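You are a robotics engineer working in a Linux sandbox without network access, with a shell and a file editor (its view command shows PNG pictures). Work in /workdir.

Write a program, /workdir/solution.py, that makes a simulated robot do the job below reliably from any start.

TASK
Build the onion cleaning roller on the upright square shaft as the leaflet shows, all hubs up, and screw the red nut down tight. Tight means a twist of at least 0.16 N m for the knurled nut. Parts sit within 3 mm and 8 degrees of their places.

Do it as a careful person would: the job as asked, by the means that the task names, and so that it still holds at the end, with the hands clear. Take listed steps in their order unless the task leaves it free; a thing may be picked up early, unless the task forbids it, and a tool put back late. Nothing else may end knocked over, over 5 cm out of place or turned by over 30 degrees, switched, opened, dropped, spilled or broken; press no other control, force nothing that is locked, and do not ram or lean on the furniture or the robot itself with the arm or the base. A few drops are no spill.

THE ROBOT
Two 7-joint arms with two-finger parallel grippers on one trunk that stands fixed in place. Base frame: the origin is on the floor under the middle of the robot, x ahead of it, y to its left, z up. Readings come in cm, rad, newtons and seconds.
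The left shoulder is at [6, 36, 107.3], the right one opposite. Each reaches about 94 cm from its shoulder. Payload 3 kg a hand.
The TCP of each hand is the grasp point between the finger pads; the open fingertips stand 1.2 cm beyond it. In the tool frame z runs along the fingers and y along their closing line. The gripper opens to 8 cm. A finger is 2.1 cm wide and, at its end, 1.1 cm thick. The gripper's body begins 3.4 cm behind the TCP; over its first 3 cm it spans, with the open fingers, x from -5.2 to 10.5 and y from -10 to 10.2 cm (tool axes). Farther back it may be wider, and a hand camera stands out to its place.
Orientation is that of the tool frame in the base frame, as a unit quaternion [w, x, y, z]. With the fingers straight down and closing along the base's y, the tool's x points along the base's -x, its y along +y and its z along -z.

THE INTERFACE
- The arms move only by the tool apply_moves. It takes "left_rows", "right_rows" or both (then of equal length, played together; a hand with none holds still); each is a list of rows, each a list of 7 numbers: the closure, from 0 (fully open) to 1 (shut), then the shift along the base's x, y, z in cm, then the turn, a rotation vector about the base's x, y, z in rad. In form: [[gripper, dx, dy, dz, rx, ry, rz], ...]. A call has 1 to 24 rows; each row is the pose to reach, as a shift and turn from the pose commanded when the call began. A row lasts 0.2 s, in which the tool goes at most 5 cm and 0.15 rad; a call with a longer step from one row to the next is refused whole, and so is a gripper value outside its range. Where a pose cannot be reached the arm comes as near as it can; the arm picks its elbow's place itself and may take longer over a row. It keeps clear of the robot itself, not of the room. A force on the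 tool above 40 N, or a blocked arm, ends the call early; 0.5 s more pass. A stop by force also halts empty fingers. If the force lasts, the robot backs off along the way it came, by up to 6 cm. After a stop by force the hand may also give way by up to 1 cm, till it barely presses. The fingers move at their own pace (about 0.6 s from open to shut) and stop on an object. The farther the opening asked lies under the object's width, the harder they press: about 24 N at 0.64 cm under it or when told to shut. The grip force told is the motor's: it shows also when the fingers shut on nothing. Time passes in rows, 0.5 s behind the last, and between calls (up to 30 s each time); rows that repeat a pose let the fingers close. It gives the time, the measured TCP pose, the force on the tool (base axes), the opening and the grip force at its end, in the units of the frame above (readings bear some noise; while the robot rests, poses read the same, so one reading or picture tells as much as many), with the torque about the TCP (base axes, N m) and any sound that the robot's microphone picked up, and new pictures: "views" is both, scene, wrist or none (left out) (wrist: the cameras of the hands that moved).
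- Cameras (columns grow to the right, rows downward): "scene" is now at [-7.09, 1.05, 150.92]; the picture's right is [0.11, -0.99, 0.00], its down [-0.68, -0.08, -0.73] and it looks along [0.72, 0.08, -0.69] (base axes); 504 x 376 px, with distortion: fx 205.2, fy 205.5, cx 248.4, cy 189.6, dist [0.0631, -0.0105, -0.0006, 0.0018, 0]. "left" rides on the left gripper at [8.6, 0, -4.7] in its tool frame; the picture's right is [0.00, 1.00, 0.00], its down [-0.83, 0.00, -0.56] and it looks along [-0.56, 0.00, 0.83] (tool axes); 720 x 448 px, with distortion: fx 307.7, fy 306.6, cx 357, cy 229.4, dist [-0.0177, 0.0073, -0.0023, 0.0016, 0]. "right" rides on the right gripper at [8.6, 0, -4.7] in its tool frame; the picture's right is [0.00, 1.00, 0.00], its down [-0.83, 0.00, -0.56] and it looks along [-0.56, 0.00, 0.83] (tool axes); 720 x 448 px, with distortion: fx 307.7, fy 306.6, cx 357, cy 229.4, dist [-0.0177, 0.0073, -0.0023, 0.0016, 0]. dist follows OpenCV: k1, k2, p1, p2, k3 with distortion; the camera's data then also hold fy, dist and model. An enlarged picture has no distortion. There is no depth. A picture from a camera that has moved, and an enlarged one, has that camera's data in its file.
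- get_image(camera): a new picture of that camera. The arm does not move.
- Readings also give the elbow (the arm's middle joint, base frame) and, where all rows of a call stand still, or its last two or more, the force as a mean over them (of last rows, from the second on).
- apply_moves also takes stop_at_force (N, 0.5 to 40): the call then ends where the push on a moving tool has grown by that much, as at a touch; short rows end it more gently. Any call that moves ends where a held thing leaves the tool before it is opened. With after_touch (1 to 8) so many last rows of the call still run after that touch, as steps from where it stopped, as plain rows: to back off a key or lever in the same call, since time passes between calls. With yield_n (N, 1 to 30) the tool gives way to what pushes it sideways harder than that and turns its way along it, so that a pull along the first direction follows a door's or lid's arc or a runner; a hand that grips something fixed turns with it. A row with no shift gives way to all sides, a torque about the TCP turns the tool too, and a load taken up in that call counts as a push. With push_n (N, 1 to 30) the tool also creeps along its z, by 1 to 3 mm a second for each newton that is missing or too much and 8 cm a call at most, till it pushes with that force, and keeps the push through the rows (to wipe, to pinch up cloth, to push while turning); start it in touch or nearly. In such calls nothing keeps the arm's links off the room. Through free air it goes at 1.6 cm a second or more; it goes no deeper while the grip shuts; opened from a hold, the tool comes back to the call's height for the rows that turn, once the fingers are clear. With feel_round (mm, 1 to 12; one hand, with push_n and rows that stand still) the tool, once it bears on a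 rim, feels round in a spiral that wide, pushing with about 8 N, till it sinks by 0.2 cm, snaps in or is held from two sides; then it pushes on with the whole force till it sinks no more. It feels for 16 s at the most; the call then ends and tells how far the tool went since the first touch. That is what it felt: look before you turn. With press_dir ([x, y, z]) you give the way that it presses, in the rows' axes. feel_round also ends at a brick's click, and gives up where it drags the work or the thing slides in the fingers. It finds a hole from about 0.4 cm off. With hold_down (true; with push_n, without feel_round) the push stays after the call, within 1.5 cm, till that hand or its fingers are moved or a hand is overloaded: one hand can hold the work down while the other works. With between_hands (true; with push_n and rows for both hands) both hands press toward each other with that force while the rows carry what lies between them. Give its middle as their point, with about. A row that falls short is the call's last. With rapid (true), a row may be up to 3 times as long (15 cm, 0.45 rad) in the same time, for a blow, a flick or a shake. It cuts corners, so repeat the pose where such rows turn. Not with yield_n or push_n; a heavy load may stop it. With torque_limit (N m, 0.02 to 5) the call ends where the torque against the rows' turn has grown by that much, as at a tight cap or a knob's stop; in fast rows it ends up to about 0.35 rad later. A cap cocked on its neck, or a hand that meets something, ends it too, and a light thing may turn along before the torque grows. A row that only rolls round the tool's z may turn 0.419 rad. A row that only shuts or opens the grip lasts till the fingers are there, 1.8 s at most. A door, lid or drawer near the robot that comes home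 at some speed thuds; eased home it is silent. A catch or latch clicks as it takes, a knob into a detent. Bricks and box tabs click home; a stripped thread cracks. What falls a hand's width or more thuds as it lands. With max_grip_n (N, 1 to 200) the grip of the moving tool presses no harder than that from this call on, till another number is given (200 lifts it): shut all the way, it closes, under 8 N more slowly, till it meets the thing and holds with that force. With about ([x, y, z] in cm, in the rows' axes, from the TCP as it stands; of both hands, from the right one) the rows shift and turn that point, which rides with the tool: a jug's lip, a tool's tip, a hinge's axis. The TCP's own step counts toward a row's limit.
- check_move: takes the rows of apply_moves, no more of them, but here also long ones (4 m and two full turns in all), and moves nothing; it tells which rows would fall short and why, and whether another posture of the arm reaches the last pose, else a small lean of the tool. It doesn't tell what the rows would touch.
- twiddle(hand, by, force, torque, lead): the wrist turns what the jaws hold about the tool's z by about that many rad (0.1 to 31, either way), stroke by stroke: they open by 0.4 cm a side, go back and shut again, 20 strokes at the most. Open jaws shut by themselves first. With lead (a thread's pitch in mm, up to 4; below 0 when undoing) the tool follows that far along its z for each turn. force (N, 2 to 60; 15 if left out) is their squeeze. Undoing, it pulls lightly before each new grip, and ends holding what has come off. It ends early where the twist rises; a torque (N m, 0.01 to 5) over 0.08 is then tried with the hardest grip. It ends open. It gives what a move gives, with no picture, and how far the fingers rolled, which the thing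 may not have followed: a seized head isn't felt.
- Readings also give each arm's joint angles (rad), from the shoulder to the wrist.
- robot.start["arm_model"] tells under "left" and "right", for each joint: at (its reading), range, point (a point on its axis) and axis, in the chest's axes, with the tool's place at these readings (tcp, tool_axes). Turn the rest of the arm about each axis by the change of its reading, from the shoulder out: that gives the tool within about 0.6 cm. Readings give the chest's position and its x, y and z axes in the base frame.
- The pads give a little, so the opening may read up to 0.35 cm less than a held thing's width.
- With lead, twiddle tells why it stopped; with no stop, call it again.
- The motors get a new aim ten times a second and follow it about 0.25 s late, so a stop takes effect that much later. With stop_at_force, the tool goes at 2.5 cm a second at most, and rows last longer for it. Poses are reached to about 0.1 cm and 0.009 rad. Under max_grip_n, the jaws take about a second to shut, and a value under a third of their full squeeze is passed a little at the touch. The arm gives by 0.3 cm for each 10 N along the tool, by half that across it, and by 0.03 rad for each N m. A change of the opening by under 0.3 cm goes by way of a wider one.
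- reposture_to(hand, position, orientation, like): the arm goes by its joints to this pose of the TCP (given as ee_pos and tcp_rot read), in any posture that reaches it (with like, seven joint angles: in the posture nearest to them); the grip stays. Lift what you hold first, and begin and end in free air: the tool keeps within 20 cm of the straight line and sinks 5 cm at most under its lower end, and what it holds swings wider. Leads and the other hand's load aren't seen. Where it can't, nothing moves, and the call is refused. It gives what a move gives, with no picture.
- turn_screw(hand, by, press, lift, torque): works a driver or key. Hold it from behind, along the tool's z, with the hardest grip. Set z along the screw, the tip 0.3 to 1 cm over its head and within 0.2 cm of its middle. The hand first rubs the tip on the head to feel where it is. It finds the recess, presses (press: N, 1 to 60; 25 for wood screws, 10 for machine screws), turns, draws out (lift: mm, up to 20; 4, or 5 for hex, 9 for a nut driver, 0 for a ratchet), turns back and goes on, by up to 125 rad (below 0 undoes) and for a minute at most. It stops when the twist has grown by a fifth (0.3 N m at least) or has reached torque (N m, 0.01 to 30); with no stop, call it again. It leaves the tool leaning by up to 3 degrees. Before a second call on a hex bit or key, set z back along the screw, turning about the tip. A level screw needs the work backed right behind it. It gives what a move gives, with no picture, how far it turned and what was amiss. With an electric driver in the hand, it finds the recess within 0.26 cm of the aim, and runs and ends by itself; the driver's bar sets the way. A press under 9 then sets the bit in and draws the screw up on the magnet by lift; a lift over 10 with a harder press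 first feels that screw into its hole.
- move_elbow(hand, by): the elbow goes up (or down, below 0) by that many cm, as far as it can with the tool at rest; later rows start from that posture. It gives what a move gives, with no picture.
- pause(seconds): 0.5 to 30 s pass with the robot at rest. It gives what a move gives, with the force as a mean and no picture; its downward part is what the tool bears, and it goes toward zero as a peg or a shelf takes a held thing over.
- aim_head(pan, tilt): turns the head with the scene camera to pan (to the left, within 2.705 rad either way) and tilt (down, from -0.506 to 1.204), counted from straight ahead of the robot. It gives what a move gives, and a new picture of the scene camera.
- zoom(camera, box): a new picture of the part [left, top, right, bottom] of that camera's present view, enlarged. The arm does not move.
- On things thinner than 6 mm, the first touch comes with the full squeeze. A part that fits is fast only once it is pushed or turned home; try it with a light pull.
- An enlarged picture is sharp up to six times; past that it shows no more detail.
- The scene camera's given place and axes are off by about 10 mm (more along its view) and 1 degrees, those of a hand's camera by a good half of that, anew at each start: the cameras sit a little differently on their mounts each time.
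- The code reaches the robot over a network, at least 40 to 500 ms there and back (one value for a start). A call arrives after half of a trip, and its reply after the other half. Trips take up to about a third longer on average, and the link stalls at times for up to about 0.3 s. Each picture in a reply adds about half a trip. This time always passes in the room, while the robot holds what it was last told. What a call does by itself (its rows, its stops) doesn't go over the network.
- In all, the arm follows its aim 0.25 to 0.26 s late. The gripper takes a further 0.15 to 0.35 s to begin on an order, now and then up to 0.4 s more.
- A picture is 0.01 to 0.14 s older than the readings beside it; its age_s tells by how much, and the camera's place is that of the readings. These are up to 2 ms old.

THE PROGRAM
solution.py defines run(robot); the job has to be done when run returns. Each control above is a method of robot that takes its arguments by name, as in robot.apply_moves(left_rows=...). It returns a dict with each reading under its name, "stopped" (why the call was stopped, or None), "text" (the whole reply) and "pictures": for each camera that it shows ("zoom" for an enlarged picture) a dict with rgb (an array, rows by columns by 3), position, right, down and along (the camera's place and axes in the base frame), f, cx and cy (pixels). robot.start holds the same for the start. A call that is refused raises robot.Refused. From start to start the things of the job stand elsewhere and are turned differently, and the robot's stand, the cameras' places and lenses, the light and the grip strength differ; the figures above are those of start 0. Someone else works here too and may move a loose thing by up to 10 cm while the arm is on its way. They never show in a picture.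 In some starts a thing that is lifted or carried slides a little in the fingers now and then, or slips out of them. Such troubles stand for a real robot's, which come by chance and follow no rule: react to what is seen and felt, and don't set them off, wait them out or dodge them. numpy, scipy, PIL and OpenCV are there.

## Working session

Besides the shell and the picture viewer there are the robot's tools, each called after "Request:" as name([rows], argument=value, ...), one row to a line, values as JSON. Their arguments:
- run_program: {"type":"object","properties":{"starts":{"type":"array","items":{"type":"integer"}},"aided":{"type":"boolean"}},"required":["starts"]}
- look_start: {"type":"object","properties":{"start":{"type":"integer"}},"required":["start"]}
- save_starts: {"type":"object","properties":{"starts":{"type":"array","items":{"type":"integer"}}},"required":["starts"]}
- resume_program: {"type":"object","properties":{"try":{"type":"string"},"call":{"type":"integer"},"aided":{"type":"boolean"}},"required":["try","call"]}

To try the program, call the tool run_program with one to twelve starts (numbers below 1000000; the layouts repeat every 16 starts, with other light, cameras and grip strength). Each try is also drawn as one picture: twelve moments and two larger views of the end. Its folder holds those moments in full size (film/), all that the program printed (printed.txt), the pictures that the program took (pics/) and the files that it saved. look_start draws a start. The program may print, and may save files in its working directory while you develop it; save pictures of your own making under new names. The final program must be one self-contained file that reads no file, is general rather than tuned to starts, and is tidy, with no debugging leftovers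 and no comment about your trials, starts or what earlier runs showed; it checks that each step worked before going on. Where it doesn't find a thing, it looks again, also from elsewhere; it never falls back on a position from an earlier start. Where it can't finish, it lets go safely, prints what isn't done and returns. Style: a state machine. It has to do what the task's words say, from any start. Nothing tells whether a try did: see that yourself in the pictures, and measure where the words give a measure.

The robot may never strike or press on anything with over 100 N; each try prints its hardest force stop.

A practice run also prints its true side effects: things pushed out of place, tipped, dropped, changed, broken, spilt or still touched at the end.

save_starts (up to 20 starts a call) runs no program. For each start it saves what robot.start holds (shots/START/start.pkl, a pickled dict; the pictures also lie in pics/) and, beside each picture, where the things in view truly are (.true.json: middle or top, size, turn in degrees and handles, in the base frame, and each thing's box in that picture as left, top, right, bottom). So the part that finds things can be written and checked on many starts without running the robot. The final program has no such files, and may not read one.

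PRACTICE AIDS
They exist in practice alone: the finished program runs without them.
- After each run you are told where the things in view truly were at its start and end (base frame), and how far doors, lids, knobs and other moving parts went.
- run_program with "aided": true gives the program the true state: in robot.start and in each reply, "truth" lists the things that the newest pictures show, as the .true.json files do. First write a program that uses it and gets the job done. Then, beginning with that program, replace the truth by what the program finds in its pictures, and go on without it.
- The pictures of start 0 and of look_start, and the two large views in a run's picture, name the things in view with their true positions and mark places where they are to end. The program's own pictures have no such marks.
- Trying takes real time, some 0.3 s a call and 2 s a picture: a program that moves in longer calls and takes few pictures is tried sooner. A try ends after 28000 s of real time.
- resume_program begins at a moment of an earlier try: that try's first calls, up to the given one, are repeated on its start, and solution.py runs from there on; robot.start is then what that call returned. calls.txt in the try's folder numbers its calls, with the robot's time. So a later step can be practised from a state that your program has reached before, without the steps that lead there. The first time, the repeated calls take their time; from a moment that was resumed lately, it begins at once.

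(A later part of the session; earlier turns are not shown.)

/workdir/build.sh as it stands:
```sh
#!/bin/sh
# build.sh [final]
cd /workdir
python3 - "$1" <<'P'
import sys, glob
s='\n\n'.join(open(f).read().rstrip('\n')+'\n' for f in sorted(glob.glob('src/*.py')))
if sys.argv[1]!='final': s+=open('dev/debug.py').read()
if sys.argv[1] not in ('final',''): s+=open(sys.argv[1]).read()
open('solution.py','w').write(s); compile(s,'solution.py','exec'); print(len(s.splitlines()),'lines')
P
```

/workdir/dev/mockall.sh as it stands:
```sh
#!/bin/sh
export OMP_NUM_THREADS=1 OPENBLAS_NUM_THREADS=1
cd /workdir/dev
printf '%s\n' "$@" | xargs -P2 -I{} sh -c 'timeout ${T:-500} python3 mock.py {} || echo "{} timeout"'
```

```bash
cd /workdir; ./build.sh; (T=900 nohup dev/mockall.sh 0:1 1:1 2:1 3:1 4:1 5:1 6:1 7:1 8:1 9:1 10:1 11:1 12:1 13:1 15:1 14:1 14:2 15:2 > /tmp/mock1.txt 2>&1 &)
```

```text
1745 lines
```

Request:
run_program(starts=[430,446,462,478,494,510])

```text
start 430: the program ran to its end; ended at 1133 s after 334 calls; force stops 0; side effects: none; picture: runs/042_start430/film.png
truly, at the start (base frame, cm): ball bearing middle [62.8, -30.9, 74.6], turned -138.0 degrees; end flange middle [54.2, -25.4, 74.6], turned -162.0 degrees; blue star middle [77.7, -13.8, 74.9], turned -171.0 degrees; white spacer middle [54.5, -15.1, 74.5], turned 172.0 degrees; yellow star middle [90.2, -11.4, 74.9], turned -164.0 degrees; white spacer middle [48.1, -10.7, 74.5], turned 163.0 degrees; blue star middle [91.9, -25.3, 74.9], turned -162.0 degrees; white spacer middle [40.9, -8.5, 74.5], turned -168.0 degrees; yellow star middle [92.8, -43.6, 74.9], turned -179.0 degrees; white spacer middle [31.8, -10.9, 74.5], turned 169.0 degrees; blue star middle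 [80.9, -28.7, 74.9], turned 180.0 degrees; end flange middle [44.2, -27.2, 74.6], turned -161.0 degrees; ball bearing middle [44.0, -17.8, 74.6], turned -173.0 degrees; white spacer middle [37.4, -17.7, 74.5], turned 169.0 degrees; drive pulley middle [33.9, -38.4, 74.8], turned 167.0 degrees; knurled nut middle [36.0, -25.7, 74.8], turned -6.0 degrees
truly, at the end (base frame, cm): ball bearing middle [64.0, -17.5, 77.0], turned -108.0 degrees; end flange middle [64.0, -17.5, 78.2], turned -180.0 degrees; blue star middle [64.0, -17.5, 79.8], turned -180.0 degrees; white spacer middle [64.0, -17.5, 81.2], turned -165.0 degrees; yellow star middle [64.0, -17.5, 82.7], turned 180.0 degrees; white spacer middle [64.0, -17.5, 84.1], turned 165.0 degrees; blue star middle [64.0, -17.5, 91.3], turned 179.0 degrees; yellow star middle [64.0, -17.5, 88.4], turned -180.0 degrees; blue star middle [64.0, -17.5, 85.5], turned 180.0 degrees; end flange middle [64.0, -17.5, 92.8], turned 180.0 degrees; ball bearing middle [64.0, -17.5, 94.1], turned -177.0 degrees; drive pulley middle [64.0, -17.5, 96.6], turned 180.0 degrees; knurled nut middle [64.0, -17.5, 98.2], turned -49.0 degrees; leaflet middle [65.1, -47.1, 87.3], turned 175.0 degrees
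calls 334 sim 1132.8 real 1527 cpu 277

start 446: the program ran to its end; ended at 1106 s after 316 calls; force stops 0; side effects: none; picture: runs/042_start446/film.png
truly, at the start (base frame, cm): ball bearing middle [62.8, -30.9, 74.6], turned -138.0 degrees; end flange middle [54.2, -25.4, 74.6], turned -162.0 degrees; blue star middle [77.7, -13.8, 74.9], turned -171.0 degrees; white spacer middle [54.5, -15.1, 74.5], turned 172.0 degrees; yellow star middle [90.2, -11.4, 74.9], turned -164.0 degrees; white spacer middle [48.1, -10.7, 74.5], turned 163.0 degrees; blue star middle [91.9, -25.3, 74.9], turned -162.0 degrees; white spacer middle [40.9, -8.5, 74.5], turned -168.0 degrees; yellow star middle [92.8, -43.6, 74.9], turned -179.0 degrees; white spacer middle [31.8, -10.9, 74.5], turned 169.0 degrees; blue star middle [80.9, -28.7, 74.9], turned 180.0 degrees; end flange middle [44.2, -27.2, 74.6], turned -161.0 degrees; ball bearing middle [44.0, -17.8, 74.6], turned -173.0 degrees; white spacer middle [37.4, -17.7, 74.5], turned 169.0 degrees; drive pulley middle [33.9, -38.4, 74.8], turned 167.0 degrees; knurled nut middle [36.0, -25.7, 74.8], turned -6.0 degrees
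truly, at the end (base frame, cm): ball bearing middle [64.0, -17.5, 77.0], turned -107.0 degrees; end flange middle [64.0, -17.5, 78.2], turned -180.0 degrees; blue star middle [64.0, -17.5, 79.8], turned -180.0 degrees; white spacer middle [64.1, -17.5, 81.2], turned 172.0 degrees; yellow star middle [64.0, -17.5, 82.7], turned 180.0 degrees; white spacer middle [64.0, -17.5, 84.1], turned 165.0 degrees; blue star middle [64.0, -17.5, 91.3], turned -90.0 degrees; white spacer middle [64.0, -17.6, 87.0], turned 168.0 degrees; yellow star middle [64.0, -17.5, 88.4], turned -180.0 degrees; blue star middle [64.0, -17.5, 85.5], turned 180.0 degrees; end flange middle [64.0, -17.5, 92.8], turned -90.0 degrees; ball bearing middle [64.0, -17.4, 94.1], turned -166.0 degrees; drive pulley middle [64.0, -17.5, 96.6], turned -179.0 degrees; knurled nut middle [64.0, -17.5, 98.2], turned -24.0 degrees; leaflet middle [65.0, -47.5, 87.3], turned 174.0 degrees
calls 316 sim 1105.6 real 1509 cpu 276

start 462: the program ran to its end; ended at 1096 s after 343 calls; force stops 0; side effects: none; picture: runs/042_start462/film.png
truly, at the start (base frame, cm): ball bearing middle [62.8, -30.9, 74.6], turned -138.0 degrees; end flange middle [54.2, -25.4, 74.6], turned -162.0 degrees; blue star middle [77.7, -13.8, 74.9], turned -171.0 degrees; white spacer middle [54.5, -15.1, 74.5], turned 172.0 degrees; yellow star middle [90.2, -11.4, 74.9], turned -164.0 degrees; white spacer middle [48.1, -10.7, 74.5], turned 163.0 degrees; blue star middle [91.9, -25.3, 74.9], turned -162.0 degrees; white spacer middle [40.9, -8.5, 74.5], turned -168.0 degrees; yellow star middle [92.8, -43.6, 74.9], turned -179.0 degrees; white spacer middle [31.8, -10.9, 74.5], turned 169.0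 degrees; blue star middle [80.9, -28.7, 74.9], turned 180.0 degrees; end flange middle [44.2, -27.2, 74.6], turned -161.0 degrees; ball bearing middle [44.0, -17.8, 74.6], turned -173.0 degrees; white spacer middle [37.4, -17.7, 74.5], turned 169.0 degrees; drive pulley middle [33.9, -38.4, 74.8], turned 167.0 degrees; knurled nut middle [36.0, -25.7, 74.8], turned -6.0 degrees
truly, at the end (base frame, cm): ball bearing middle [64.0, -17.4, 77.0], turned -99.0 degrees; end flange middle [64.0, -17.5, 78.2], turned -90.0 degrees; blue star middle [64.0, -17.5, 79.8], turned 180.0 degrees; white spacer middle [64.0, -17.5, 81.2], turned 170.0 degrees; yellow star middle [64.0, -17.5, 82.7], turned -180.0 degrees; white spacer middle [64.0, -17.4, 84.1], turned 168.0 degrees; blue star middle [64.0, -17.5, 91.3], turned -90.0 degrees; yellow star middle [64.0, -17.5, 88.4], turned -180.0 degrees; white spacer middle [64.0, -17.5, 95.2], turned 150.0 degrees; blue star middle [64.0, -17.5, 85.5], turned -179.0 degrees; end flange middle [64.0, -17.5, 92.8], turned -90.0 degrees; ball bearing middle [64.0, -17.5, 94.1], turned -173.0 degrees; drive pulley middle [64.0, -17.5, 96.6], turned 180.0 degrees; knurled nut middle [64.0, -17.5, 98.2], turned 20.0 degrees; leaflet middle [65.1, -47.2, 87.3], turned 175.0 degrees
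calls 343 sim 1096.3 real 1481 cpu 290

start 478: the program ran to its end; ended at 1015 s after 314 calls; force stops 0; side effects: none; picture: runs/042_start478/film.png
truly, at the start (base frame, cm): ball bearing middle [62.8, -30.9, 74.6], turned -138.0 degrees; end flange middle [54.2, -25.4, 74.6], turned -162.0 degrees; blue star middle [77.7, -13.8, 74.9], turned -171.0 degrees; white spacer middle [54.5, -15.1, 74.5], turned 172.0 degrees; yellow star middle [90.2, -11.4, 74.9], turned -164.0 degrees; white spacer middle [48.1, -10.7, 74.5], turned 163.0 degrees; blue star middle [91.9, -25.3, 74.9], turned -162.0 degrees; white spacer middle [40.9, -8.5, 74.5], turned -168.0 degrees; yellow star middle [92.8, -43.6, 74.9], turned -179.0 degrees; white spacer middle [31.8, -10.9, 74.5], turned 169.0 degrees; blue star middle [80.9, -28.7, 74.9], turned 180.0 degrees; end flange middle [44.2, -27.2, 74.6], turned -161.0 degrees; ball bearing middle [44.0, -17.8, 74.6], turned -173.0 degrees; white spacer middle [37.4, -17.7, 74.5], turned 169.0 degrees; drive pulley middle [33.9, -38.4, 74.8], turned 167.0 degrees; knurled nut middle [36.0, -25.7, 74.8], turned -6.0 degrees
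truly, at the end (base frame, cm): ball bearing middle [64.0, -17.5, 77.0], turned -115.0 degrees; end flange middle [64.0, -17.5, 78.2], turned 180.0 degrees; blue star middle [64.0, -17.5, 79.8], turned 180.0 degrees; white spacer middle [64.0, -17.5, 81.2], turned 172.0 degrees; yellow star middle [64.0, -17.5, 82.7], turned -180.0 degrees; white spacer middle [63.9, -17.5, 84.1], turned 163.0 degrees; blue star middle [64.0, -17.5, 91.3], turned -89.0 degrees; white spacer middle [64.0, -17.4, 87.0], turned 161.0 degrees; yellow star middle [64.0, -17.5, 88.4], turned 180.0 degrees; white spacer middle [64.0, -17.5, 95.2], turned 170.0 degrees; blue star middle [64.0, -17.5, 85.5], turned 180.0 degrees; end flange middle [64.0, -17.5, 92.8], turned 180.0 degrees; ball bearing middle [64.0, -17.5, 94.1], turned -172.0 degrees; drive pulley middle [64.0, -17.5, 96.6], turned 180.0 degrees; knurled nut middle [64.0, -17.5, 98.2], turned -50.0 degrees; leaflet middle [65.1, -47.1, 87.3], turned 175.0 degrees
calls 314 sim 1015.1 real 1412 cpu 250

start 494: the program ran to its end; ended at 1100 s after 330 calls; force stops 0; side effects: none; picture: runs/042_start494/film.png
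truly, at the start (base frame, cm): ball bearing middle [62.8, -30.9, 74.6], turned -138.0 degrees; end flange middle [54.2, -25.4, 74.6], turned -162.0 degrees; blue star middle [77.7, -13.8, 74.9], turned -171.0 degrees; white spacer middle [54.5, -15.1, 74.5], turned 172.0 degrees; yellow star middle [90.2, -11.4, 74.9], turned -164.0 degrees; white spacer middle [48.1, -10.7, 74.5], turned 163.0 degrees; blue star middle [91.9, -25.3, 74.9], turned -162.0 degrees; white spacer middle [40.9, -8.5, 74.5], turned -168.0 degrees; yellow star middle [92.8, -43.6, 74.9], turned -179.0 degrees; white spacer middle [31.8, -10.9, 74.5], turned 169.0 degrees; blue star middle [80.9, -28.7, 74.9], turned 180.0 degrees; end flange middle [44.2, -27.2, 74.6], turned -161.0 degrees; ball bearing middle [44.0, -17.8, 74.6], turned -173.0 degrees; white spacer middle [37.4, -17.7, 74.5], turned 169.0 degrees; drive pulley middle [33.9, -38.4, 74.8], turned 167.0 degrees; knurled nut middle [36.0, -25.7, 74.8], turned -6.0 degrees
truly, at the end (base frame, cm): ball bearing middle [64.0, -17.5, 77.0], turned -116.0 degrees; end flange middle [64.0, -17.5, 78.2], turned 180.0 degrees; blue star middle [64.0, -17.5, 79.8], turned -180.0 degrees; white spacer middle [64.1, -17.5, 81.2], turned 171.0 degrees; yellow star middle [64.0, -17.6, 82.7], turned -180.0 degrees; white spacer middle [64.0, -17.4, 84.1], turned 166.0 degrees; blue star middle [64.0, -17.5, 91.3], turned -90.0 degrees; white spacer middle [64.0, -17.5, 87.0], turned 170.0 degrees; yellow star middle [64.0, -17.5, 88.4], turned 180.0 degrees; blue star middle [64.0, -17.5, 85.5], turned -180.0 degrees; end flange middle [64.0, -17.5, 92.8], turned -179.0 degrees; ball bearing middle [64.0, -17.5, 94.1], turned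 -174.0 degrees; drive pulley middle [64.0, -17.5, 96.6], turned -180.0 degrees; knurled nut middle [64.0, -17.5, 98.2], turned -52.0 degrees; leaflet middle [65.1, -47.5, 87.3], turned 174.0 degrees
calls 330 sim 1100.1 real 1498 cpu 295

start 510: the program ran to its end; ended at 1357 s after 384 calls; force stops 0; side effects: none; picture: runs/042_start510/film.png
truly, at the start (base frame, cm): ball bearing middle [62.8, -30.9, 74.6], turned -138.0 degrees; end flange middle [54.2, -25.4, 74.6], turned -162.0 degrees; blue star middle [77.7, -13.8, 74.9], turned -171.0 degrees; white spacer middle [54.5, -15.1, 74.5], turned 172.0 degrees; yellow star middle [90.2, -11.4, 74.9], turned -164.0 degrees; white spacer middle [48.1, -10.7, 74.5], turned 163.0 degrees; blue star middle [91.9, -25.3, 74.9], turned -162.0 degrees; white spacer middle [40.9, -8.5, 74.5], turned -168.0 degrees; yellow star middle [92.8, -43.6, 74.9], turned -179.0 degrees; white spacer middle [31.8, -10.9, 74.5], turned 169.0 degrees; blue star middle [80.9, -28.7, 74.9], turned 180.0 degrees; end flange middle [44.2, -27.2, 74.6], turned -161.0 degrees; ball bearing middle [44.0, -17.8, 74.6], turned -173.0 degrees; white spacer middle [37.4, -17.7, 74.5], turned 169.0 degrees; drive pulley middle [33.9, -38.4, 74.8], turned 167.0 degrees; knurled nut middle [36.0, -25.7, 74.8], turned -6.0 degrees
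truly, at the end (base frame, cm): ball bearing middle [64.0, -17.5, 77.0], turned -83.0 degrees; end flange middle [64.0, -17.5, 78.2], turned -180.0 degrees; blue star middle [64.0, -17.5, 79.8], turned 179.0 degrees; white spacer middle [64.0, -17.6, 81.2], turned 172.0 degrees; yellow star middle [64.0, -17.5, 82.7], turned -180.0 degrees; white spacer middle [64.0, -17.5, 84.1], turned 140.0 degrees; blue star middle [64.0, -17.5, 91.3], turned -90.0 degrees; yellow star middle [64.0, -17.5, 88.4], turned -179.0 degrees; blue star middle [64.0, -17.5, 85.5], turned -180.0 degrees; end flange middle [64.0, -17.5, 92.8], turned -179.0 degrees; ball bearing middle [64.0, -17.5, 94.1], turned -173.0 degrees; drive pulley middle [64.0, -17.5, 96.6], turned -179.0 degrees; knurled nut middle [64.0, -17.5, 98.2], turned -49.0 degrees; leaflet middle [65.1, -47.1, 87.3], turned 175.0 degrees
calls 384 sim 1356.6 real 1801 cpu 471
```

```bash
cd /workdir; cat /tmp/mock1.txt | cut -c1-260; cat dev/sum.sh; dev/sum.sh 042 | cut -c1-250; cat > dev/strokes.sh <<'P'
#!/bin/sh
cd /workdir
for d in runs/$1*; do echo "== $d"; awk '/DRAG|APPROACH|GRIP/{st=$3" "$4} /push_n.: 4/{print "   stroke", st, $0, "from", last} /fit (yellow|blue) star/{last=$0; sub(/.*place/,"",last); sub(/moved.*/,"",last); last=$4 last}' $d/log.txt | sed 's/{[^}]*}//; s/ e \[[^]]*\]//; s/ w .*from/ from/' | tr -s ' ' | cut -c1-150; done
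P
chmod +x dev/strokes.sh; dev/strokes.sh 042
```

```text
0 1 ok 26 [1.95 0.14] A1 1:[82. -7.]0.45 8:[89. 32.]0.60 U U
1 1 ok 27 [1.8  0.21] A1 1:[77. -2.]0.45 U 8:[89. 33.]0.45 U 11:[ 83. -16.]0.45 14:[ 90. -26.]0.60
3 1 ok 23 [2.15 0.24] U 8:[90. 30.]0.45 U
2 1 ok 27 [1.54 0.15] U U
5 1 ok 68 [2.39 0.2 ] U U U 8:[89. 33.]0.60 U U
4 1 ok 86 [1.27 0.  ] U 8:[92. 32.]0.45 U A14 DRAG14[ 94. -23.]r by[-4.8 -1.3] A14 14:[ 89. -24.]0.45 U
6 1 ok 62 [2.32 0.26] U U
7 1 ok 65 [1.15 0.16] U 8:[91. 30.]0.45 14:[ 90. -23.]0.45 U
8 1 ok 64 [0.94 0.12] U 8:[91. 29.]0.75 U 11:[ 83. -21.]0.45 14:[ 92. -25.]0.75 U
9 1 ok 59 [1.91 0.  ] 2:[80. 11.]0.45 U 8:[89. 32.]0.45 U A11 DRAG11[84. -4.]r by[-5.7 -5.7] A11 U
10 1 ok 45 [1.46 0.14] U 8:[91. 32.]0.45 U 14:[ 91. -23.]0.45 U
11 1 ok 68 [2.25 0.03] 1:[84. -5.]0.75 8:[91. 32.]0.60 14:[ 90. -26.]0.45 U
12 1 ok 167 [1.91 0.1 ] A1 A1 1:[82. -4.]0.45 U U
13 1 ok 165 [1.91 0.2 ] U 14:[ 90. -27.]0.45 U
15 1 ok 147 [2.82 0.15] 8:[89. 43.]0.75 U A14 14:[ 90. -14.]0.60 15:[ 76. -15.]0.60
14 1 ok 544 [0.39 0.03] U 4:[ 88. -13.]0.45 A8 DRAG8[ 91. -43.]r DRAG8[ 91. -43.]r by[0. 5.] A8 A8 DRAG8[ 91. -38.]r DRAG8[ 91. -38.]r by[0. 3.] A8 A8 DRAG8[ 91. -35.]r by[-4.3  2.5] A8 10:[ 91. -25.]0.75 U U 15:[ 36. -27.]0.45
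14 2 ok 478 [0.88 0.05] U A4 DRAG4[ 91. -11.]r by[-5.  0.] A4 4:[ 86. -11.]0.45 U A8 DRAG8[ 93. -41.]r DRAG8[ 93. -41.]r by[-2.1  7.7] A8 A8 DRAG8[ 91. -33.]r by[-8.  0.] A8 10:[ 89. -22.]0.75 U 15:[ 33. -26.]0.45
15 2 ok 64 [0.94 0.02] 1:[80.  9.]0.60 8:[88. 40.]0.60 U U 15:[ 78. -16.]0.75 U
#!/bin/sh
# sum.sh RUN : condensed course of a try
for d in /workdir/runs/$1*; do
L=$d/log.txt; [ -f $L ] || continue
echo "== $d"
awk '/^ *[0-9]+ +[0-9.]+ [A-Z_]+ [0-9]/{s=substr($3,1,2); if($3=="SET_DOWN")s="SD"; if($3=="SET_NUT")s="SN"; a[$4]=a[$4] " " s; if(!($4 in t))t[$4]=$2} END{for(i=0;i<16;i++) if(a[i]!=" AP GR CA TH CH" && a[i]!="") printf "%d(%d):%s | ", i,t[i],a[i]; print ""}' $L
grep "stopped in\|Traceback\|Error" $L | grep -v "changed by as much\|it sank and bears" | sed 's/ e \[.*q \[[^]]*\]//' | cut -c1-230
grep "twiddle\|reposture" $L | sed 's/{.*}//' | cut -c1-110 | tr '\n' ';'; echo
echo "touches: $(grep -c 'changed by as much' $L)"; cat $d/printed.txt | tail -3
done
== /workdir/runs/042_start430
0(0): FI SU AP GR CA TH CH | 4(193): AP AP DR AP GR CA TH CH | 7(386): AP AP GR CA TH CH | 8(432): AP AP DR DR AP AP DR AP GR CA TH CH | 12(763): AP GR CA CH CH SU AP GR CA TH CH | 15(912): AP GR CA SN TI CH | 
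 256  779.6    move right 4 {} [43.78, -17.98, 78.84] stopped in row 4 (right hand): the held thing left the tool; the commanded pose is now the measured one 
  79  200.2    reposture_to  None t: 200.2; 235  728.7    reposture_to  None t: 728.7; 327 1016.6    twiddle  None t: 1016.6 | fingers rolled: 16.406 | strokes: 6; 328 1083.7    twiddle  None t: 1083.7 | fingers rolled: 15.708 | strokes: 6; 329 1123.
touches: 1
calls 334 sim 1132.8 real 1527 cpu 277
== /workdir/runs/042_start446
0(0): FI SU AP GR CA TH CH | 4(208): AP AP DR AP GR CA TH CH | 8(438): AP AP DR DR AP AP DR AP GR CA TH CH | 13(804): AP AP DR AP GR CA TH CH | 15(890): AP GR CA SN TI CH | 
  83  215.7    reposture_to  None t: 215.7; 309  994.0    twiddle  None t: 994.0 | fingers rolled: 17.104 | strokes: 6; 310 1058.6    twiddle  None t: 1058.6 | fingers rolled: 15.708 | strokes: 6; 311 1095.8    twiddle  the twist at the wrist rose to
touches: 4
calls 316 sim 1105.6 real 1509 cpu 276
== /workdir/runs/042_start462
0(0): FI SU AP GR CA TH CH | 1(88): AP GR AP AP GR CA TH CA TH CH | 4(234): AP AP DR AP GR CA TH CH | 7(421): AP AP GR CA TH CH | 8(464): AP AP DR DR AP AP DR AP GR CA TH CH | 13(803): AP GR CA TH CA CA TH CH | 15(887): AP GR CA SN TI CH | 
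   2   12.8    reposture_to  None t: 12.8; 100  240.7    reposture_to  None t: 240.7; 336  988.7    twiddle  None t: 988.7 | fingers rolled: 17.802 | strokes: 7; 337 1051.1    twiddle  None t: 1051.1 | fingers rolled: 15.708 | strokes: 6; 338 1086.2 
touches: 13
calls 343 sim 1096.3 real 1481 cpu 290
== /workdir/runs/042_start478
0(0): FI SU AP GR CA TH CH | 4(182): AP AP DR AP GR CA TH CH | 5(296): AP AP AP GR CA TH CH | 8(403): AP AP DR DR AP AP DR AP GR CA TH CH | 15(802): AP GR CA SN TI CH | 
   2   11.8    reposture_to  None t: 11.8; 158  409.8    reposture_to  None t: 409.8; 307  900.2    twiddle  None t: 900.2 | fingers rolled: 16.406 | strokes: 6; 308  968.3    twiddle  None t: 968.3 | fingers rolled: 15.708 | strokes: 6; 309 1006.6  
touches: 4
calls 314 sim 1015.1 real 1412 cpu 250
== /workdir/runs/042_start494
0(0): FI SU AP GR CA TH CH | 4(199): AP AP DR AP GR CA TH CH | 8(420): AP AP DR DR AP AP DR AP GR CA TH CH | 10(650): AP GR CA SD DR AP GR CA TH CH | 15(879): AP GR CA SN TI CH | 
 189  579.1    move right 19 {} [81.86, -29.6, 78.21] stopped in row 5 (right hand): the arm was blocked; the commanded pose is now the measured one 
   2   11.5    reposture_to  None t: 11.5;  86  208.9    reposture_to  None t: 208.9; 323  987.4    twiddle  None t: 987.4 | stops so far: 1 | fingers rolled: 16.406 | strokes: 6; 324 1053.1    twiddle  None t: 1053.1 | stops so far: 1 | fingers roll
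touches: 4
calls 330 sim 1100.1 real 1498 cpu 295
== /workdir/runs/042_start510
0(0): FI SU AP GR CA TH CH | 4(180): AP AP DR AP AP DR AP AP DR AP GR CA TH CH | 5(475): AP AP AP GR CA TH CH | 7(551): AP AP GR CA TH CA TH CH | 8(602): AP AP DR DR DR AP AP DR DR DR AP AP DR AP GR CA TH CH | 9(934): AP GR CA TH CA TH CH | 15(1143):
   2   11.6    reposture_to  None t: 11.6; 200  608.7    reposture_to  None t: 608.7; 377 1243.3    twiddle  None t: 1243.3 | fingers rolled: 16.406 | strokes: 6; 378 1309.4    twiddle  None t: 1309.4 | fingers rolled: 15.708 | strokes: 6; 379 1348.0
touches: 11
calls 384 sim 1356.6 real 1801 cpu 471
== runs/042_start430
 stroke DRAG 4 90 268.0 move right 18 [81.87, -12.94, 76.79] F [0.1, 0.3, 4.4] from yellow [ 90.15 -11.38 73.98] 
 stroke DRAG 8 167 520.5 move right 23 [91.68, -34.63, 79.23] F [1.0, -1.0, 4.4] from yellow [ 92.8 -43.56 73.98] 
 stroke DRAG 8 183 591.7 move right 18 [84.82, -29.25, 76.99] F [0.5, 0.2, 4.2] from yellow [ 90.68 -35.95 73.98] 
== runs/042_start446
 stroke DRAG 4 94 285.0 move right 18 [78.17, -11.17, 76.31] F [0.5, -1.5, 4.6] from yellow [ 90.19 -11.37 74. ] 
 stroke DRAG 8 167 527.6 move right 23 [92.24, -34.16, 79.21] F [0.1, -0.3, 4.4] from yellow [ 92.82 -43.53 74. ] 
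 stroke DRAG 8 184 612.7 move right 14 [84.61, -30.45, 76.15] F [1.5, -0.4, 4.4] from yellow [ 90.71 -35.77 74. ] 
== runs/042_start462
 stroke DRAG 4 111 307.3 move right 18 [81.97, -13.03, 76.76] F [0.0, -0.1, 3.0] from yellow [ 90.14 -11.34 74.01] 
 stroke DRAG 8 188 549.3 move right 23 [91.72, -34.66, 79.23] F [0.9, -1.2, 3.4] from yellow [ 92.81 -43.5 74.01] 
 stroke DRAG 8 204 622.5 move right 14 [84.24, -33.09, 76.13] F [1.1, -0.9, 3.4] from yellow [ 90.71 -35.8 74.01] 
== runs/042_start478
 stroke DRAG 4 91 253.4 move right 18 [81.69, -14.24, 76.65] F [0.0, 0.0, 2.3] from yellow [ 90.21 -11.39 73.96] 
 stroke DRAG 8 171 488.7 move right 23 [91.82, -34.69, 79.23] F [0.9, -0.8, 3.5] from yellow [ 92.85 -43.57 73.96] 
 stroke DRAG 8 187 560.3 move right 18 [84.7, -29.05, 76.99] F [-0.9, 0.4, 3.5] from yellow [ 90.7 -35.78 73.96] 
== runs/042_start494
 stroke DRAG 4 97 275.6 move right 18 [78.23, -11.25, 76.31] F [0.2, -0.8, 3.7] from yellow [ 90.19 -11.4 73.96] 
 stroke DRAG 8 170 505.2 move right 23 [91.99, -34.43, 79.22] F [-0.4, -0.1, 4.4] from yellow [ 92.82 -43.58 73.96] 
 stroke DRAG 8 188 577.7 move right 18 [82.08, -29.77, 76.15] F [0.2, -0.4, 4.5] from yellow [ 90.74 -35.76 73.96] 
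 stroke DRAG 10 235 708.3 move right 14 [88.86, -26.21, 75.79] F [-0.6, 0.5, 0.3] from blue [ 91.93 -25.2 73.96] 
== runs/042_start510
 stroke DRAG 4 91 251.7 move right 18 [78.04, -11.27, 75.59] F [3.3, -2.7, 3.1] from yellow [ 90.2 -11.36 73.98] 
 stroke DRAG 4 107 342.3 move right 18 [78.2, -11.24, 75.59] F [3.7, -3.4, 4.7] from yellow [ 90.22 -11.37 73.98] 
 stroke DRAG 4 123 432.5 move right 18 [81.69, -14.16, 76.77] F [0.2, 0.4, 2.5] from yellow [ 90.18 -11.36 73.98] 
 stroke DRAG 8 214 696.9 move right 23 [85.12, -25.72, 76.71] F [0.0, 0.8, 4.3] from blue [ 91.99 -25.18 73.98] 
 stroke DRAG 8 232 807.6 move right 23 [94.06, -34.16, 79.24] F [-0.4, 0.1, 4.5] from yellow [ 92.86 -43.53 73.98] 
 stroke DRAG 8 248 892.9 move right 18 [89.77, -27.4, 76.6] F [0.9, -0.8, 4.1] from yellow [ 92.82 -35.46 73.98] 
```

```bash
cd /workdir; awk '$1>=178 && $1<=196' runs/042_start494/log.txt | grep -v "plan 0 /" | tr -s ' ' | cut -c1-260; echo; awk '$1>=176 && $1<=190' runs/042_start446/log.txt | grep -v "plan 0 /"| tr -s ' ' | cut -c1-260; echo;  awk '$1>=229 && $1<=238' runs/039_start318/log.txt | grep -v "plan 0 /"| tr -s ' ' | cut -c1-260
```

```text
 178 535.0 move right 9 {} [87.39, -32.63, 99.23] e [ 0.1 -0.02 -0.34 -0.03 0.11 -0.11] F [-0.3, -0.3, -0.2] w 7.99 q [ 0.15 0.76 -0.07 1.28 -0.58 0.78 -1.92] 
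 179 535.0 parts [('yellow', 90.8, -35.7, 0.92)] 0.3
 179 535.0 fit yellow star place [ 90.74 -35.76 73.96] moved [-0.02 -0.01 0. ] turn [0. 0. 1.13] score 0.82 1.8
 179 535.0 plan 4 / 5 (0.57, array([ 63.98, -17.47, 96.56, 1.92, 0. , 0. ]))
 179 535.0 plan 4 / 5 (0.25, array([ 63.96, -17.43, 96.7 , 2.22, 0. , 0.15]))
 179 535.0 plan 1 / 4818 (0.02, array([ 81.99, -29.5 , 75.91, 3.49, 0. , 0.2 ]))
 180 553.0 move right 18 {} [82.05, -29.48, 104.35] e [ 0.22 -0.01 -0.31 -0.41 0.07 -0.16] F [-0.5, -0.4, 0.7] w 7.99 q [-0.2 0.64 0.39 1.31 -0.21 1.04 -3.3 ] 
 181 557.6 move right 20 {'stop_at_force': 6} [82.02, -29.46, 94.37] e [ 0.19 0.01 -0.32 -0.4 -0.04 -0.17] F [0.6, 0.1, 0.0] w 7.99 q [-0.2 0.74 0.37 1.42 -0.25 0.84 -3.28] 
 182 562.3 move right 20 {'stop_at_force': 6} [81.96, -29.5, 84.36] e [ 0.14 -0.03 -0.35 -0.43 0.06 -0.18] F [0.6, 0.8, 0.4] w 7.99 q [-0.18 0.89 0.33 1.42 -0.3 0.69 -3.26] 
 183 566.0 move right 15 {'stop_at_force': 6} [82.06, -29.84, 77.53] e [ 0.24 -0.37 -0.2 -0.52 -0.06 -0.46] F [-0.3, -0.9, 0.0] w 7.99 q [-0.16 1.02 0.3 1.37 -0.34 0.6 -3.25] 
 184 568.8 move right 11 {'stop_at_force': 6} [86.29, -31.87, 77.34] e [ 0.15 0.06 -0.37 -0.48 0.05 -0.25] F [0.6, 0.9, 0.9] w 7.99 q [-0.15 1.19 0.32 1.06 -0.32 0.76 -3.33] 
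 185 570.2 move right 7 {'stop_at_force': 3} [86.28, -31.95, 77.14] e [ 0.14 -0.01 0. -0.48 0.05 -0.25] F [0.6, -0.2, 0.2] w 7.99 q [-0.15 1.19 0.32 1.05 -0.32 0.75 -3.33] stopped in row 4 (right hand): the force on the tool changed by as much as was asked; th
 186 572.0 move right 6 {'stop_at_force': 3} [86.35, -31.9, 76.67] e [ 0.2 0.05 -0. -0.83 -0.02 -0.18] F [-0.2, 0.5, -0.3] w 7.99 q [-0.15 1.2 0.31 1.04 -0.33 0.75 -3.32] stopped in row 5 (right hand): the force on the tool changed by as much as was asked; the
 187 573.4 move right 4 {'stop_at_force': 3} [86.32, -31.96, 76.29] e [ 0.17 -0.01 0.08 -0.39 0.18 -0.25] F [-0.6, 0.9, 1.4] w 7.99 q [-0.15 1.21 0.32 1.03 -0.32 0.75 -3.33] 
 188 577.7 move right 18 {'push_n': 4, 'press_dir': [0, 0, -1]} [82.08, -29.77, 76.15] e [ 0.26 -0.32 -0.06 -0.57 -0.08 -0.39] F [0.2, -0.4, 4.5] w 7.99 q [-0.16 1.05 0.31 1.35 -0.35 0.59 -3.24] 
 189 579.1 move right 19 {} [81.86, -29.6, 78.21] e [0. 0. 0. 0. 0. 0.] F [0.2, -0.8, 0.2] w 7.99 q [-0.18 1.01 0.33 1.38 -0.35 0.62 -3.25] stopped in row 5 (right hand): the arm was blocked; the commanded pose is now the measured one 
 189 579.1 plan 29 / 150 (0.34, array([ 81.97, -33.75, 99.27, 3.19, 0. , 0.6 ]))
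 190 584.2 move right 20 {} [81.93, -33.73, 99.32] e [-0.04 0.02 0.05 -0.06 0.3 -0.26] F [-1.0, 1.3, -0.6] w 7.99 q [-0.26 0.54 0.3 1.76 -0.38 0.28 -2.9 ] 
 191 584.2 parts [('yellow', 86.4, -33.7, 0.92), ('blue', 92.0, -25.4, 0.92)] 0.3
 191 584.2 fit yellow star place [ 86.38 -33.6 73.96] moved [0.03 0.09 0. ] turn [0. 0. 0.79] score 0.81 1.9
 191 584.2 APPROACH 8 yellow star
 191 584.2 plan 4 / 5 (0.55, array([ 63.95, -17.43, 96.7 , 2.27, 0. , 0.15]))
 192 592.3 move right 22 {} [85.67, -32.83, 83.36] e [-0.02 -0.05 0.16 0.02 0.08 0.02] F [-0.3, 0.1, 0.1] w 4.61 q [ 0. 1.08 0.1 1.02 -0.25 0.97 -2.11] 
 193 592.3 parts [('yellow', 86.3, -33.6, 0.86), ('blue', 92.0, -25.4, 0.84)] 0.3
 193 592.3 fit yellow star place [ 86.41 -33.67 73.96] moved [ 0.12 -0.03 0. ] turn [0. 0. 0.96] score 0.79 1.9
 193 592.3 plan 4 / 5 (0.52, array([ 63.95, -17.43, 96.7 , 2.27, 0. , 0.15]))
 193 592.3 GRIP 8 yellow star
 194 596.5 move right 5 {} [86.23, -33.36, 78.8] e [ 0.06 -0. 0.2 -0.05 0.2 0.04] F [-0.4, 1.0, -0.8] w 4.61 q [ 0. 1.2 0.1 0.91 -0.26 0.95 -2.12] 
 195 598.8 move right 8 {'stop_at_force': 6} [86.36, -33.56, 76.29] e [-0.02 0.07 0.09 -0.07 0.22 0.07] F [1.2, 0.5, 0.5] w 4.61 q [ 0.01 1.27 0.09 0.84 -0.26 0.95 -2.12] 
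 196 600.6 move right 1 {} [86.36, -33.56, 76.3] e [-0.02 0.07 0.1 -0.07 0.22 0.07] F [-0.2, -0.1, -0.9] w 3.07 q [ 0.01 1.27 0.09 0.84 -0.26 0.95 -2.12] 

 176 559.1 parts [('yellow', 90.7, -35.7, 0.91)] 0.3
 176 559.1 fit yellow star place [ 90.71 -35.77 74. ] moved [ 0.02 -0.02 0. ] turn [0. 0. 1.06] score 0.84 1.7
 176 559.1 plan 4 / 5 (0.63, array([ 63.97, -17.43, 96.6 , 2.06, 0. , 0. ]))
 176 559.1 plan 4 / 5 (0.3, array([ 63.94, -17.4 , 96.74, 2.21, 0. , 0.15]))
 176 559.1 plan 3 / 5 (1.09, array([ 63.9 , -17.37, 96.85, 2.36, 0. , 0.3 ]))
 176 559.1 plan 3 / 5 (0.96, array([ 63.91, -17.36, 96.85, 2.21, 0. , 0.3 ]))
 176 559.1 plan 3 / 4818 (0.18, array([ 84.62, -30.41, 75.95, 3.28, 0. , 0.2 ]))
 177 589.7 move right 16 {} [84.56, -30.4, 104.39] e [ 0. 0.07 -0.22 -0.43 -0.12 -0.01] F [-0.9, 0.3, -0.3] w 7.99 q [-0.15 0.74 0.35 1.14 -0.25 1.1 -3.11] 
 178 594.5 move right 20 {'stop_at_force': 6} [84.63, -30.47, 94.42] e [ 0.07 -0. -0.21 -0.44 -0.12 0. ] F [-0.2, -1.1, 0.4] w 7.99 q [-0.14 0.82 0.3 1.26 -0.26 0.9 -3.1 ] 
 179 599.4 move right 20 {'stop_at_force': 6} [84.53, -30.3, 84.51] e [-0.03 0.16 -0.14 -0.45 -0.23 0.02] F [0.0, 0.3, 0.0] w 7.99 q [-0.13 0.96 0.28 1.27 -0.3 0.75 -3.07] 
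 180 603.2 move right 15 {'stop_at_force': 6} [84.64, -30.3, 77.31] e [ 0.06 0.17 -0.34 -0.48 -0.12 0.06] F [0.2, -0.1, -0.1] w 7.99 q [-0.11 1.1 0.26 1.2 -0.32 0.68 -3.07] 
 181 605.6 move right 8 {'stop_at_force': 6} [87.21, -31.82, 77.37] e [ 0.04 0.17 -0.3 -0.5 -0.11 0.08] F [-0.3, 0.0, -0.4] w 7.99 q [-0.1 1.22 0.27 0.98 -0.31 0.78 -3.12] 
 182 607.7 move right 7 {'stop_at_force': 3} [87.07, -31.93, 76.59] e [-0.1 0.07 -0. -0.7 -0. -0.29] F [-0.2, -0.1, -0.2] w 7.99 q [-0.1 1.23 0.26 0.98 -0.31 0.77 -3.11] stopped in row 6 (right hand): the force on the tool changed by as much as was asked; the 
 183 609.1 move right 3 {'stop_at_force': 3} [87.19, -31.95, 76.3] e [ 0.02 0.05 0.05 -0.47 -0.21 -0.27] F [-0.3, 1.7, 1.6] w 7.99 q [-0.1 1.24 0.26 0.96 -0.31 0.77 -3.12] 
 184 612.7 move right 14 {'push_n': 4, 'press_dir': [0, 0, -1]} [84.61, -30.45, 76.15] e [ 0.03 0.05 -0.1 -0.45 -0.45 -0.26] F [1.5, -0.4, 4.4] w 7.99 q [-0.11 1.13 0.26 1.19 -0.33 0.66 -3.06] 
 185 617.4 move right 19 {} [84.67, -30.35, 104.22] e [ 0.08 0.11 -0.28 -0.24 -0.02 -0.4 ] F [0.5, 0.3, -0.3] w 7.99 q [-0.16 0.75 0.37 1.13 -0.26 1.11 -3.1 ] 
 185 617.4 plan 23 / 150 (1.5, array([ 83.61, -34.94, 99.3 , 3.28, 0. , 0.6 ]))
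 186 620.6 move right 11 {} [83.65, -34.9, 99.26] e [ 0.1 0.12 -0.23 -0.11 -0.34 -0.19] F [-0.9, -0.6, -0.5] w 7.99 q [-0.33 0.6 0.37 1.69 -0.28 0.3 -3.12] 
 187 620.6 parts [('yellow', 88.1, -34.3, 0.91)] 0.3
 187 620.6 fit yellow star place [ 88.05 -34.29 74. ] moved [-0.05 0.02 0. ] turn [0. 0. 0.75] score 0.83 1.7
 187 620.6 APPROACH 8 yellow star
 187 620.6 plan 3 / 5 (1.03, array([ 63.91, -17.36, 96.85, 2.22, 0. , 0.3 ]))
 188 628.4 move right 20 {} [86.44, -32.44, 86.56] e [-0.21 0.23 -0.32 -0.27 -0.18 -0.42] F [0.5, 0.0, 0.6] w 4.6 q [ 0.08 1. 0.01 1.09 -0.33 0.91 -1.96] 
 189 630.0 move right 4 {} [86.6, -32.5, 82.94] e [-0.12 0.21 -0.43 -0.3 -0.09 -0.47] F [-0.2, -0.3, 1.1] w 4.6 q [ 0.08 1.08 0.01 1.05 -0.34 0.87 -1.95] 
 190 630.0 parts [('yellow', 88.0, -34.4, 0.85)] 0.2
 190 630.0 fit yellow star place [ 88.1 -34.38 74. ] moved [ 0.1 -0.02 0. ] turn [0. 0. 0.89] score 0.82 1.7
 190 630.0 plan 3 / 5 (1.0, array([ 63.91, -17.36, 96.85, 2.22, 0. , 0.3 ]))
 190 630.0 GRIP 8 yellow star

 229 726.3 move right 5 {} [87.78, -32.13, 99.31] e [-0.07 -0.17 -0.22 -0.27 0.12 0.21] F [-0.5, -0.3, -0.3] w 7.96 q [ 0.21 0.88 -0.1 1.04 -0.56 1.04 -1.72] 
 230 726.3 parts [('yellow', 90.2, -36.2, 0.93)] 0.3
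 230 726.3 fit yellow star place [ 90.18 -36.09 73.98] moved [-0.02 0.08 0. ] turn [0. 0. 3.56] score 0.82 1.9
 230 726.3 plan 4 / 5 (1.21, array([ 64. , -17.5 , 96.58, 2.05, 0. , 0. ]))
 230 726.3 plan 1 / 4818 (0.0, array([ 81.5 , -27.88, 76.83, 3.61, 0. , 0.4 ]))
 231 738.4 move right 19 {} [81.51, -27.86, 104.38] e [ 0. -0.16 -0.23 -0.05 -0.29 0.2 ] F [-0.2, 0.4, 0.6] w 7.96 q [-0.34 0.56 0.52 1.55 -0.18 0.72 -3.44] 
 232 743.0 move right 20 {'stop_at_force': 6} [81.45, -27.85, 94.61] e [-0.06 -0.15 -0.18 -0.05 -0.29 0.2 ] F [0.1, -0.1, -0.1] w 7.96 q [-0.32 0.68 0.48 1.62 -0.24 0.54 -3.41] 
 233 747.5 move right 20 {'stop_at_force': 6} [81.56, -27.83, 84.82] e [ 0.05 -0.12 -0.13 -0.05 -0.3 0.19] F [-0.3, 0.9, -0.3] w 7.96 q [-0.27 0.85 0.41 1.6 -0.31 0.39 -3.39] 
 234 749.4 move right 14 {'stop_at_force': 6} [81.48, -27.92, 82.27] e [0. 0. 0. 0. 0. 0.] F [-1.1, -0.2, 0.3] w 7.96 q [-0.26 0.9 0.39 1.59 -0.32 0.35 -3.39] stopped in row 7 (right hand): the arm was blocked; the commanded pose is now the measured one 
 235 753.3 move right 17 {} [81.52, -27.81, 104.37] e [ 0.02 0.07 -0.01 -0. -0.09 -0.08] F [-0.9, -0.1, -0.1] w 7.96 q [-0.38 0.57 0.57 1.55 -0.22 0.72 -3.42] 
 235 753.3 plan 21 / 150 (0.66, array([ 85.71, -36.86, 99.29, 3.31, 0. , 0.6 ]))
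 236 756.1 move right 10 {} [85.71, -36.97, 99.53] e [ 0.01 -0.08 0.24 -0.06 0.12 0.04] F [-0.4, 1.7, 0.6] w 7.96 q [-0.36 0.67 0.4 1.58 -0.24 0.36 -3.22] 
 237 756.1 parts [('yellow', 90.2, -36.1, 0.93)] 0.3
 237 756.1 fit yellow star place [ 90.17 -36.01 73.98] moved [-0. 0.07 0. ] turn [0. 0. 3.41] score 0.80 1.8
 237 756.1 APPROACH 8 yellow star
 238 763.6 move right 20 {} [67.71, -36.39, 111.32] e [ 0.01 -0.02 -0.01 -0.04 0.18 -0.17] F [0.6, 0.7, -0.2] w 7.96 q [ 0.07 0.23 -0. 1.66 -0.25 1.33 -1.24] 
```

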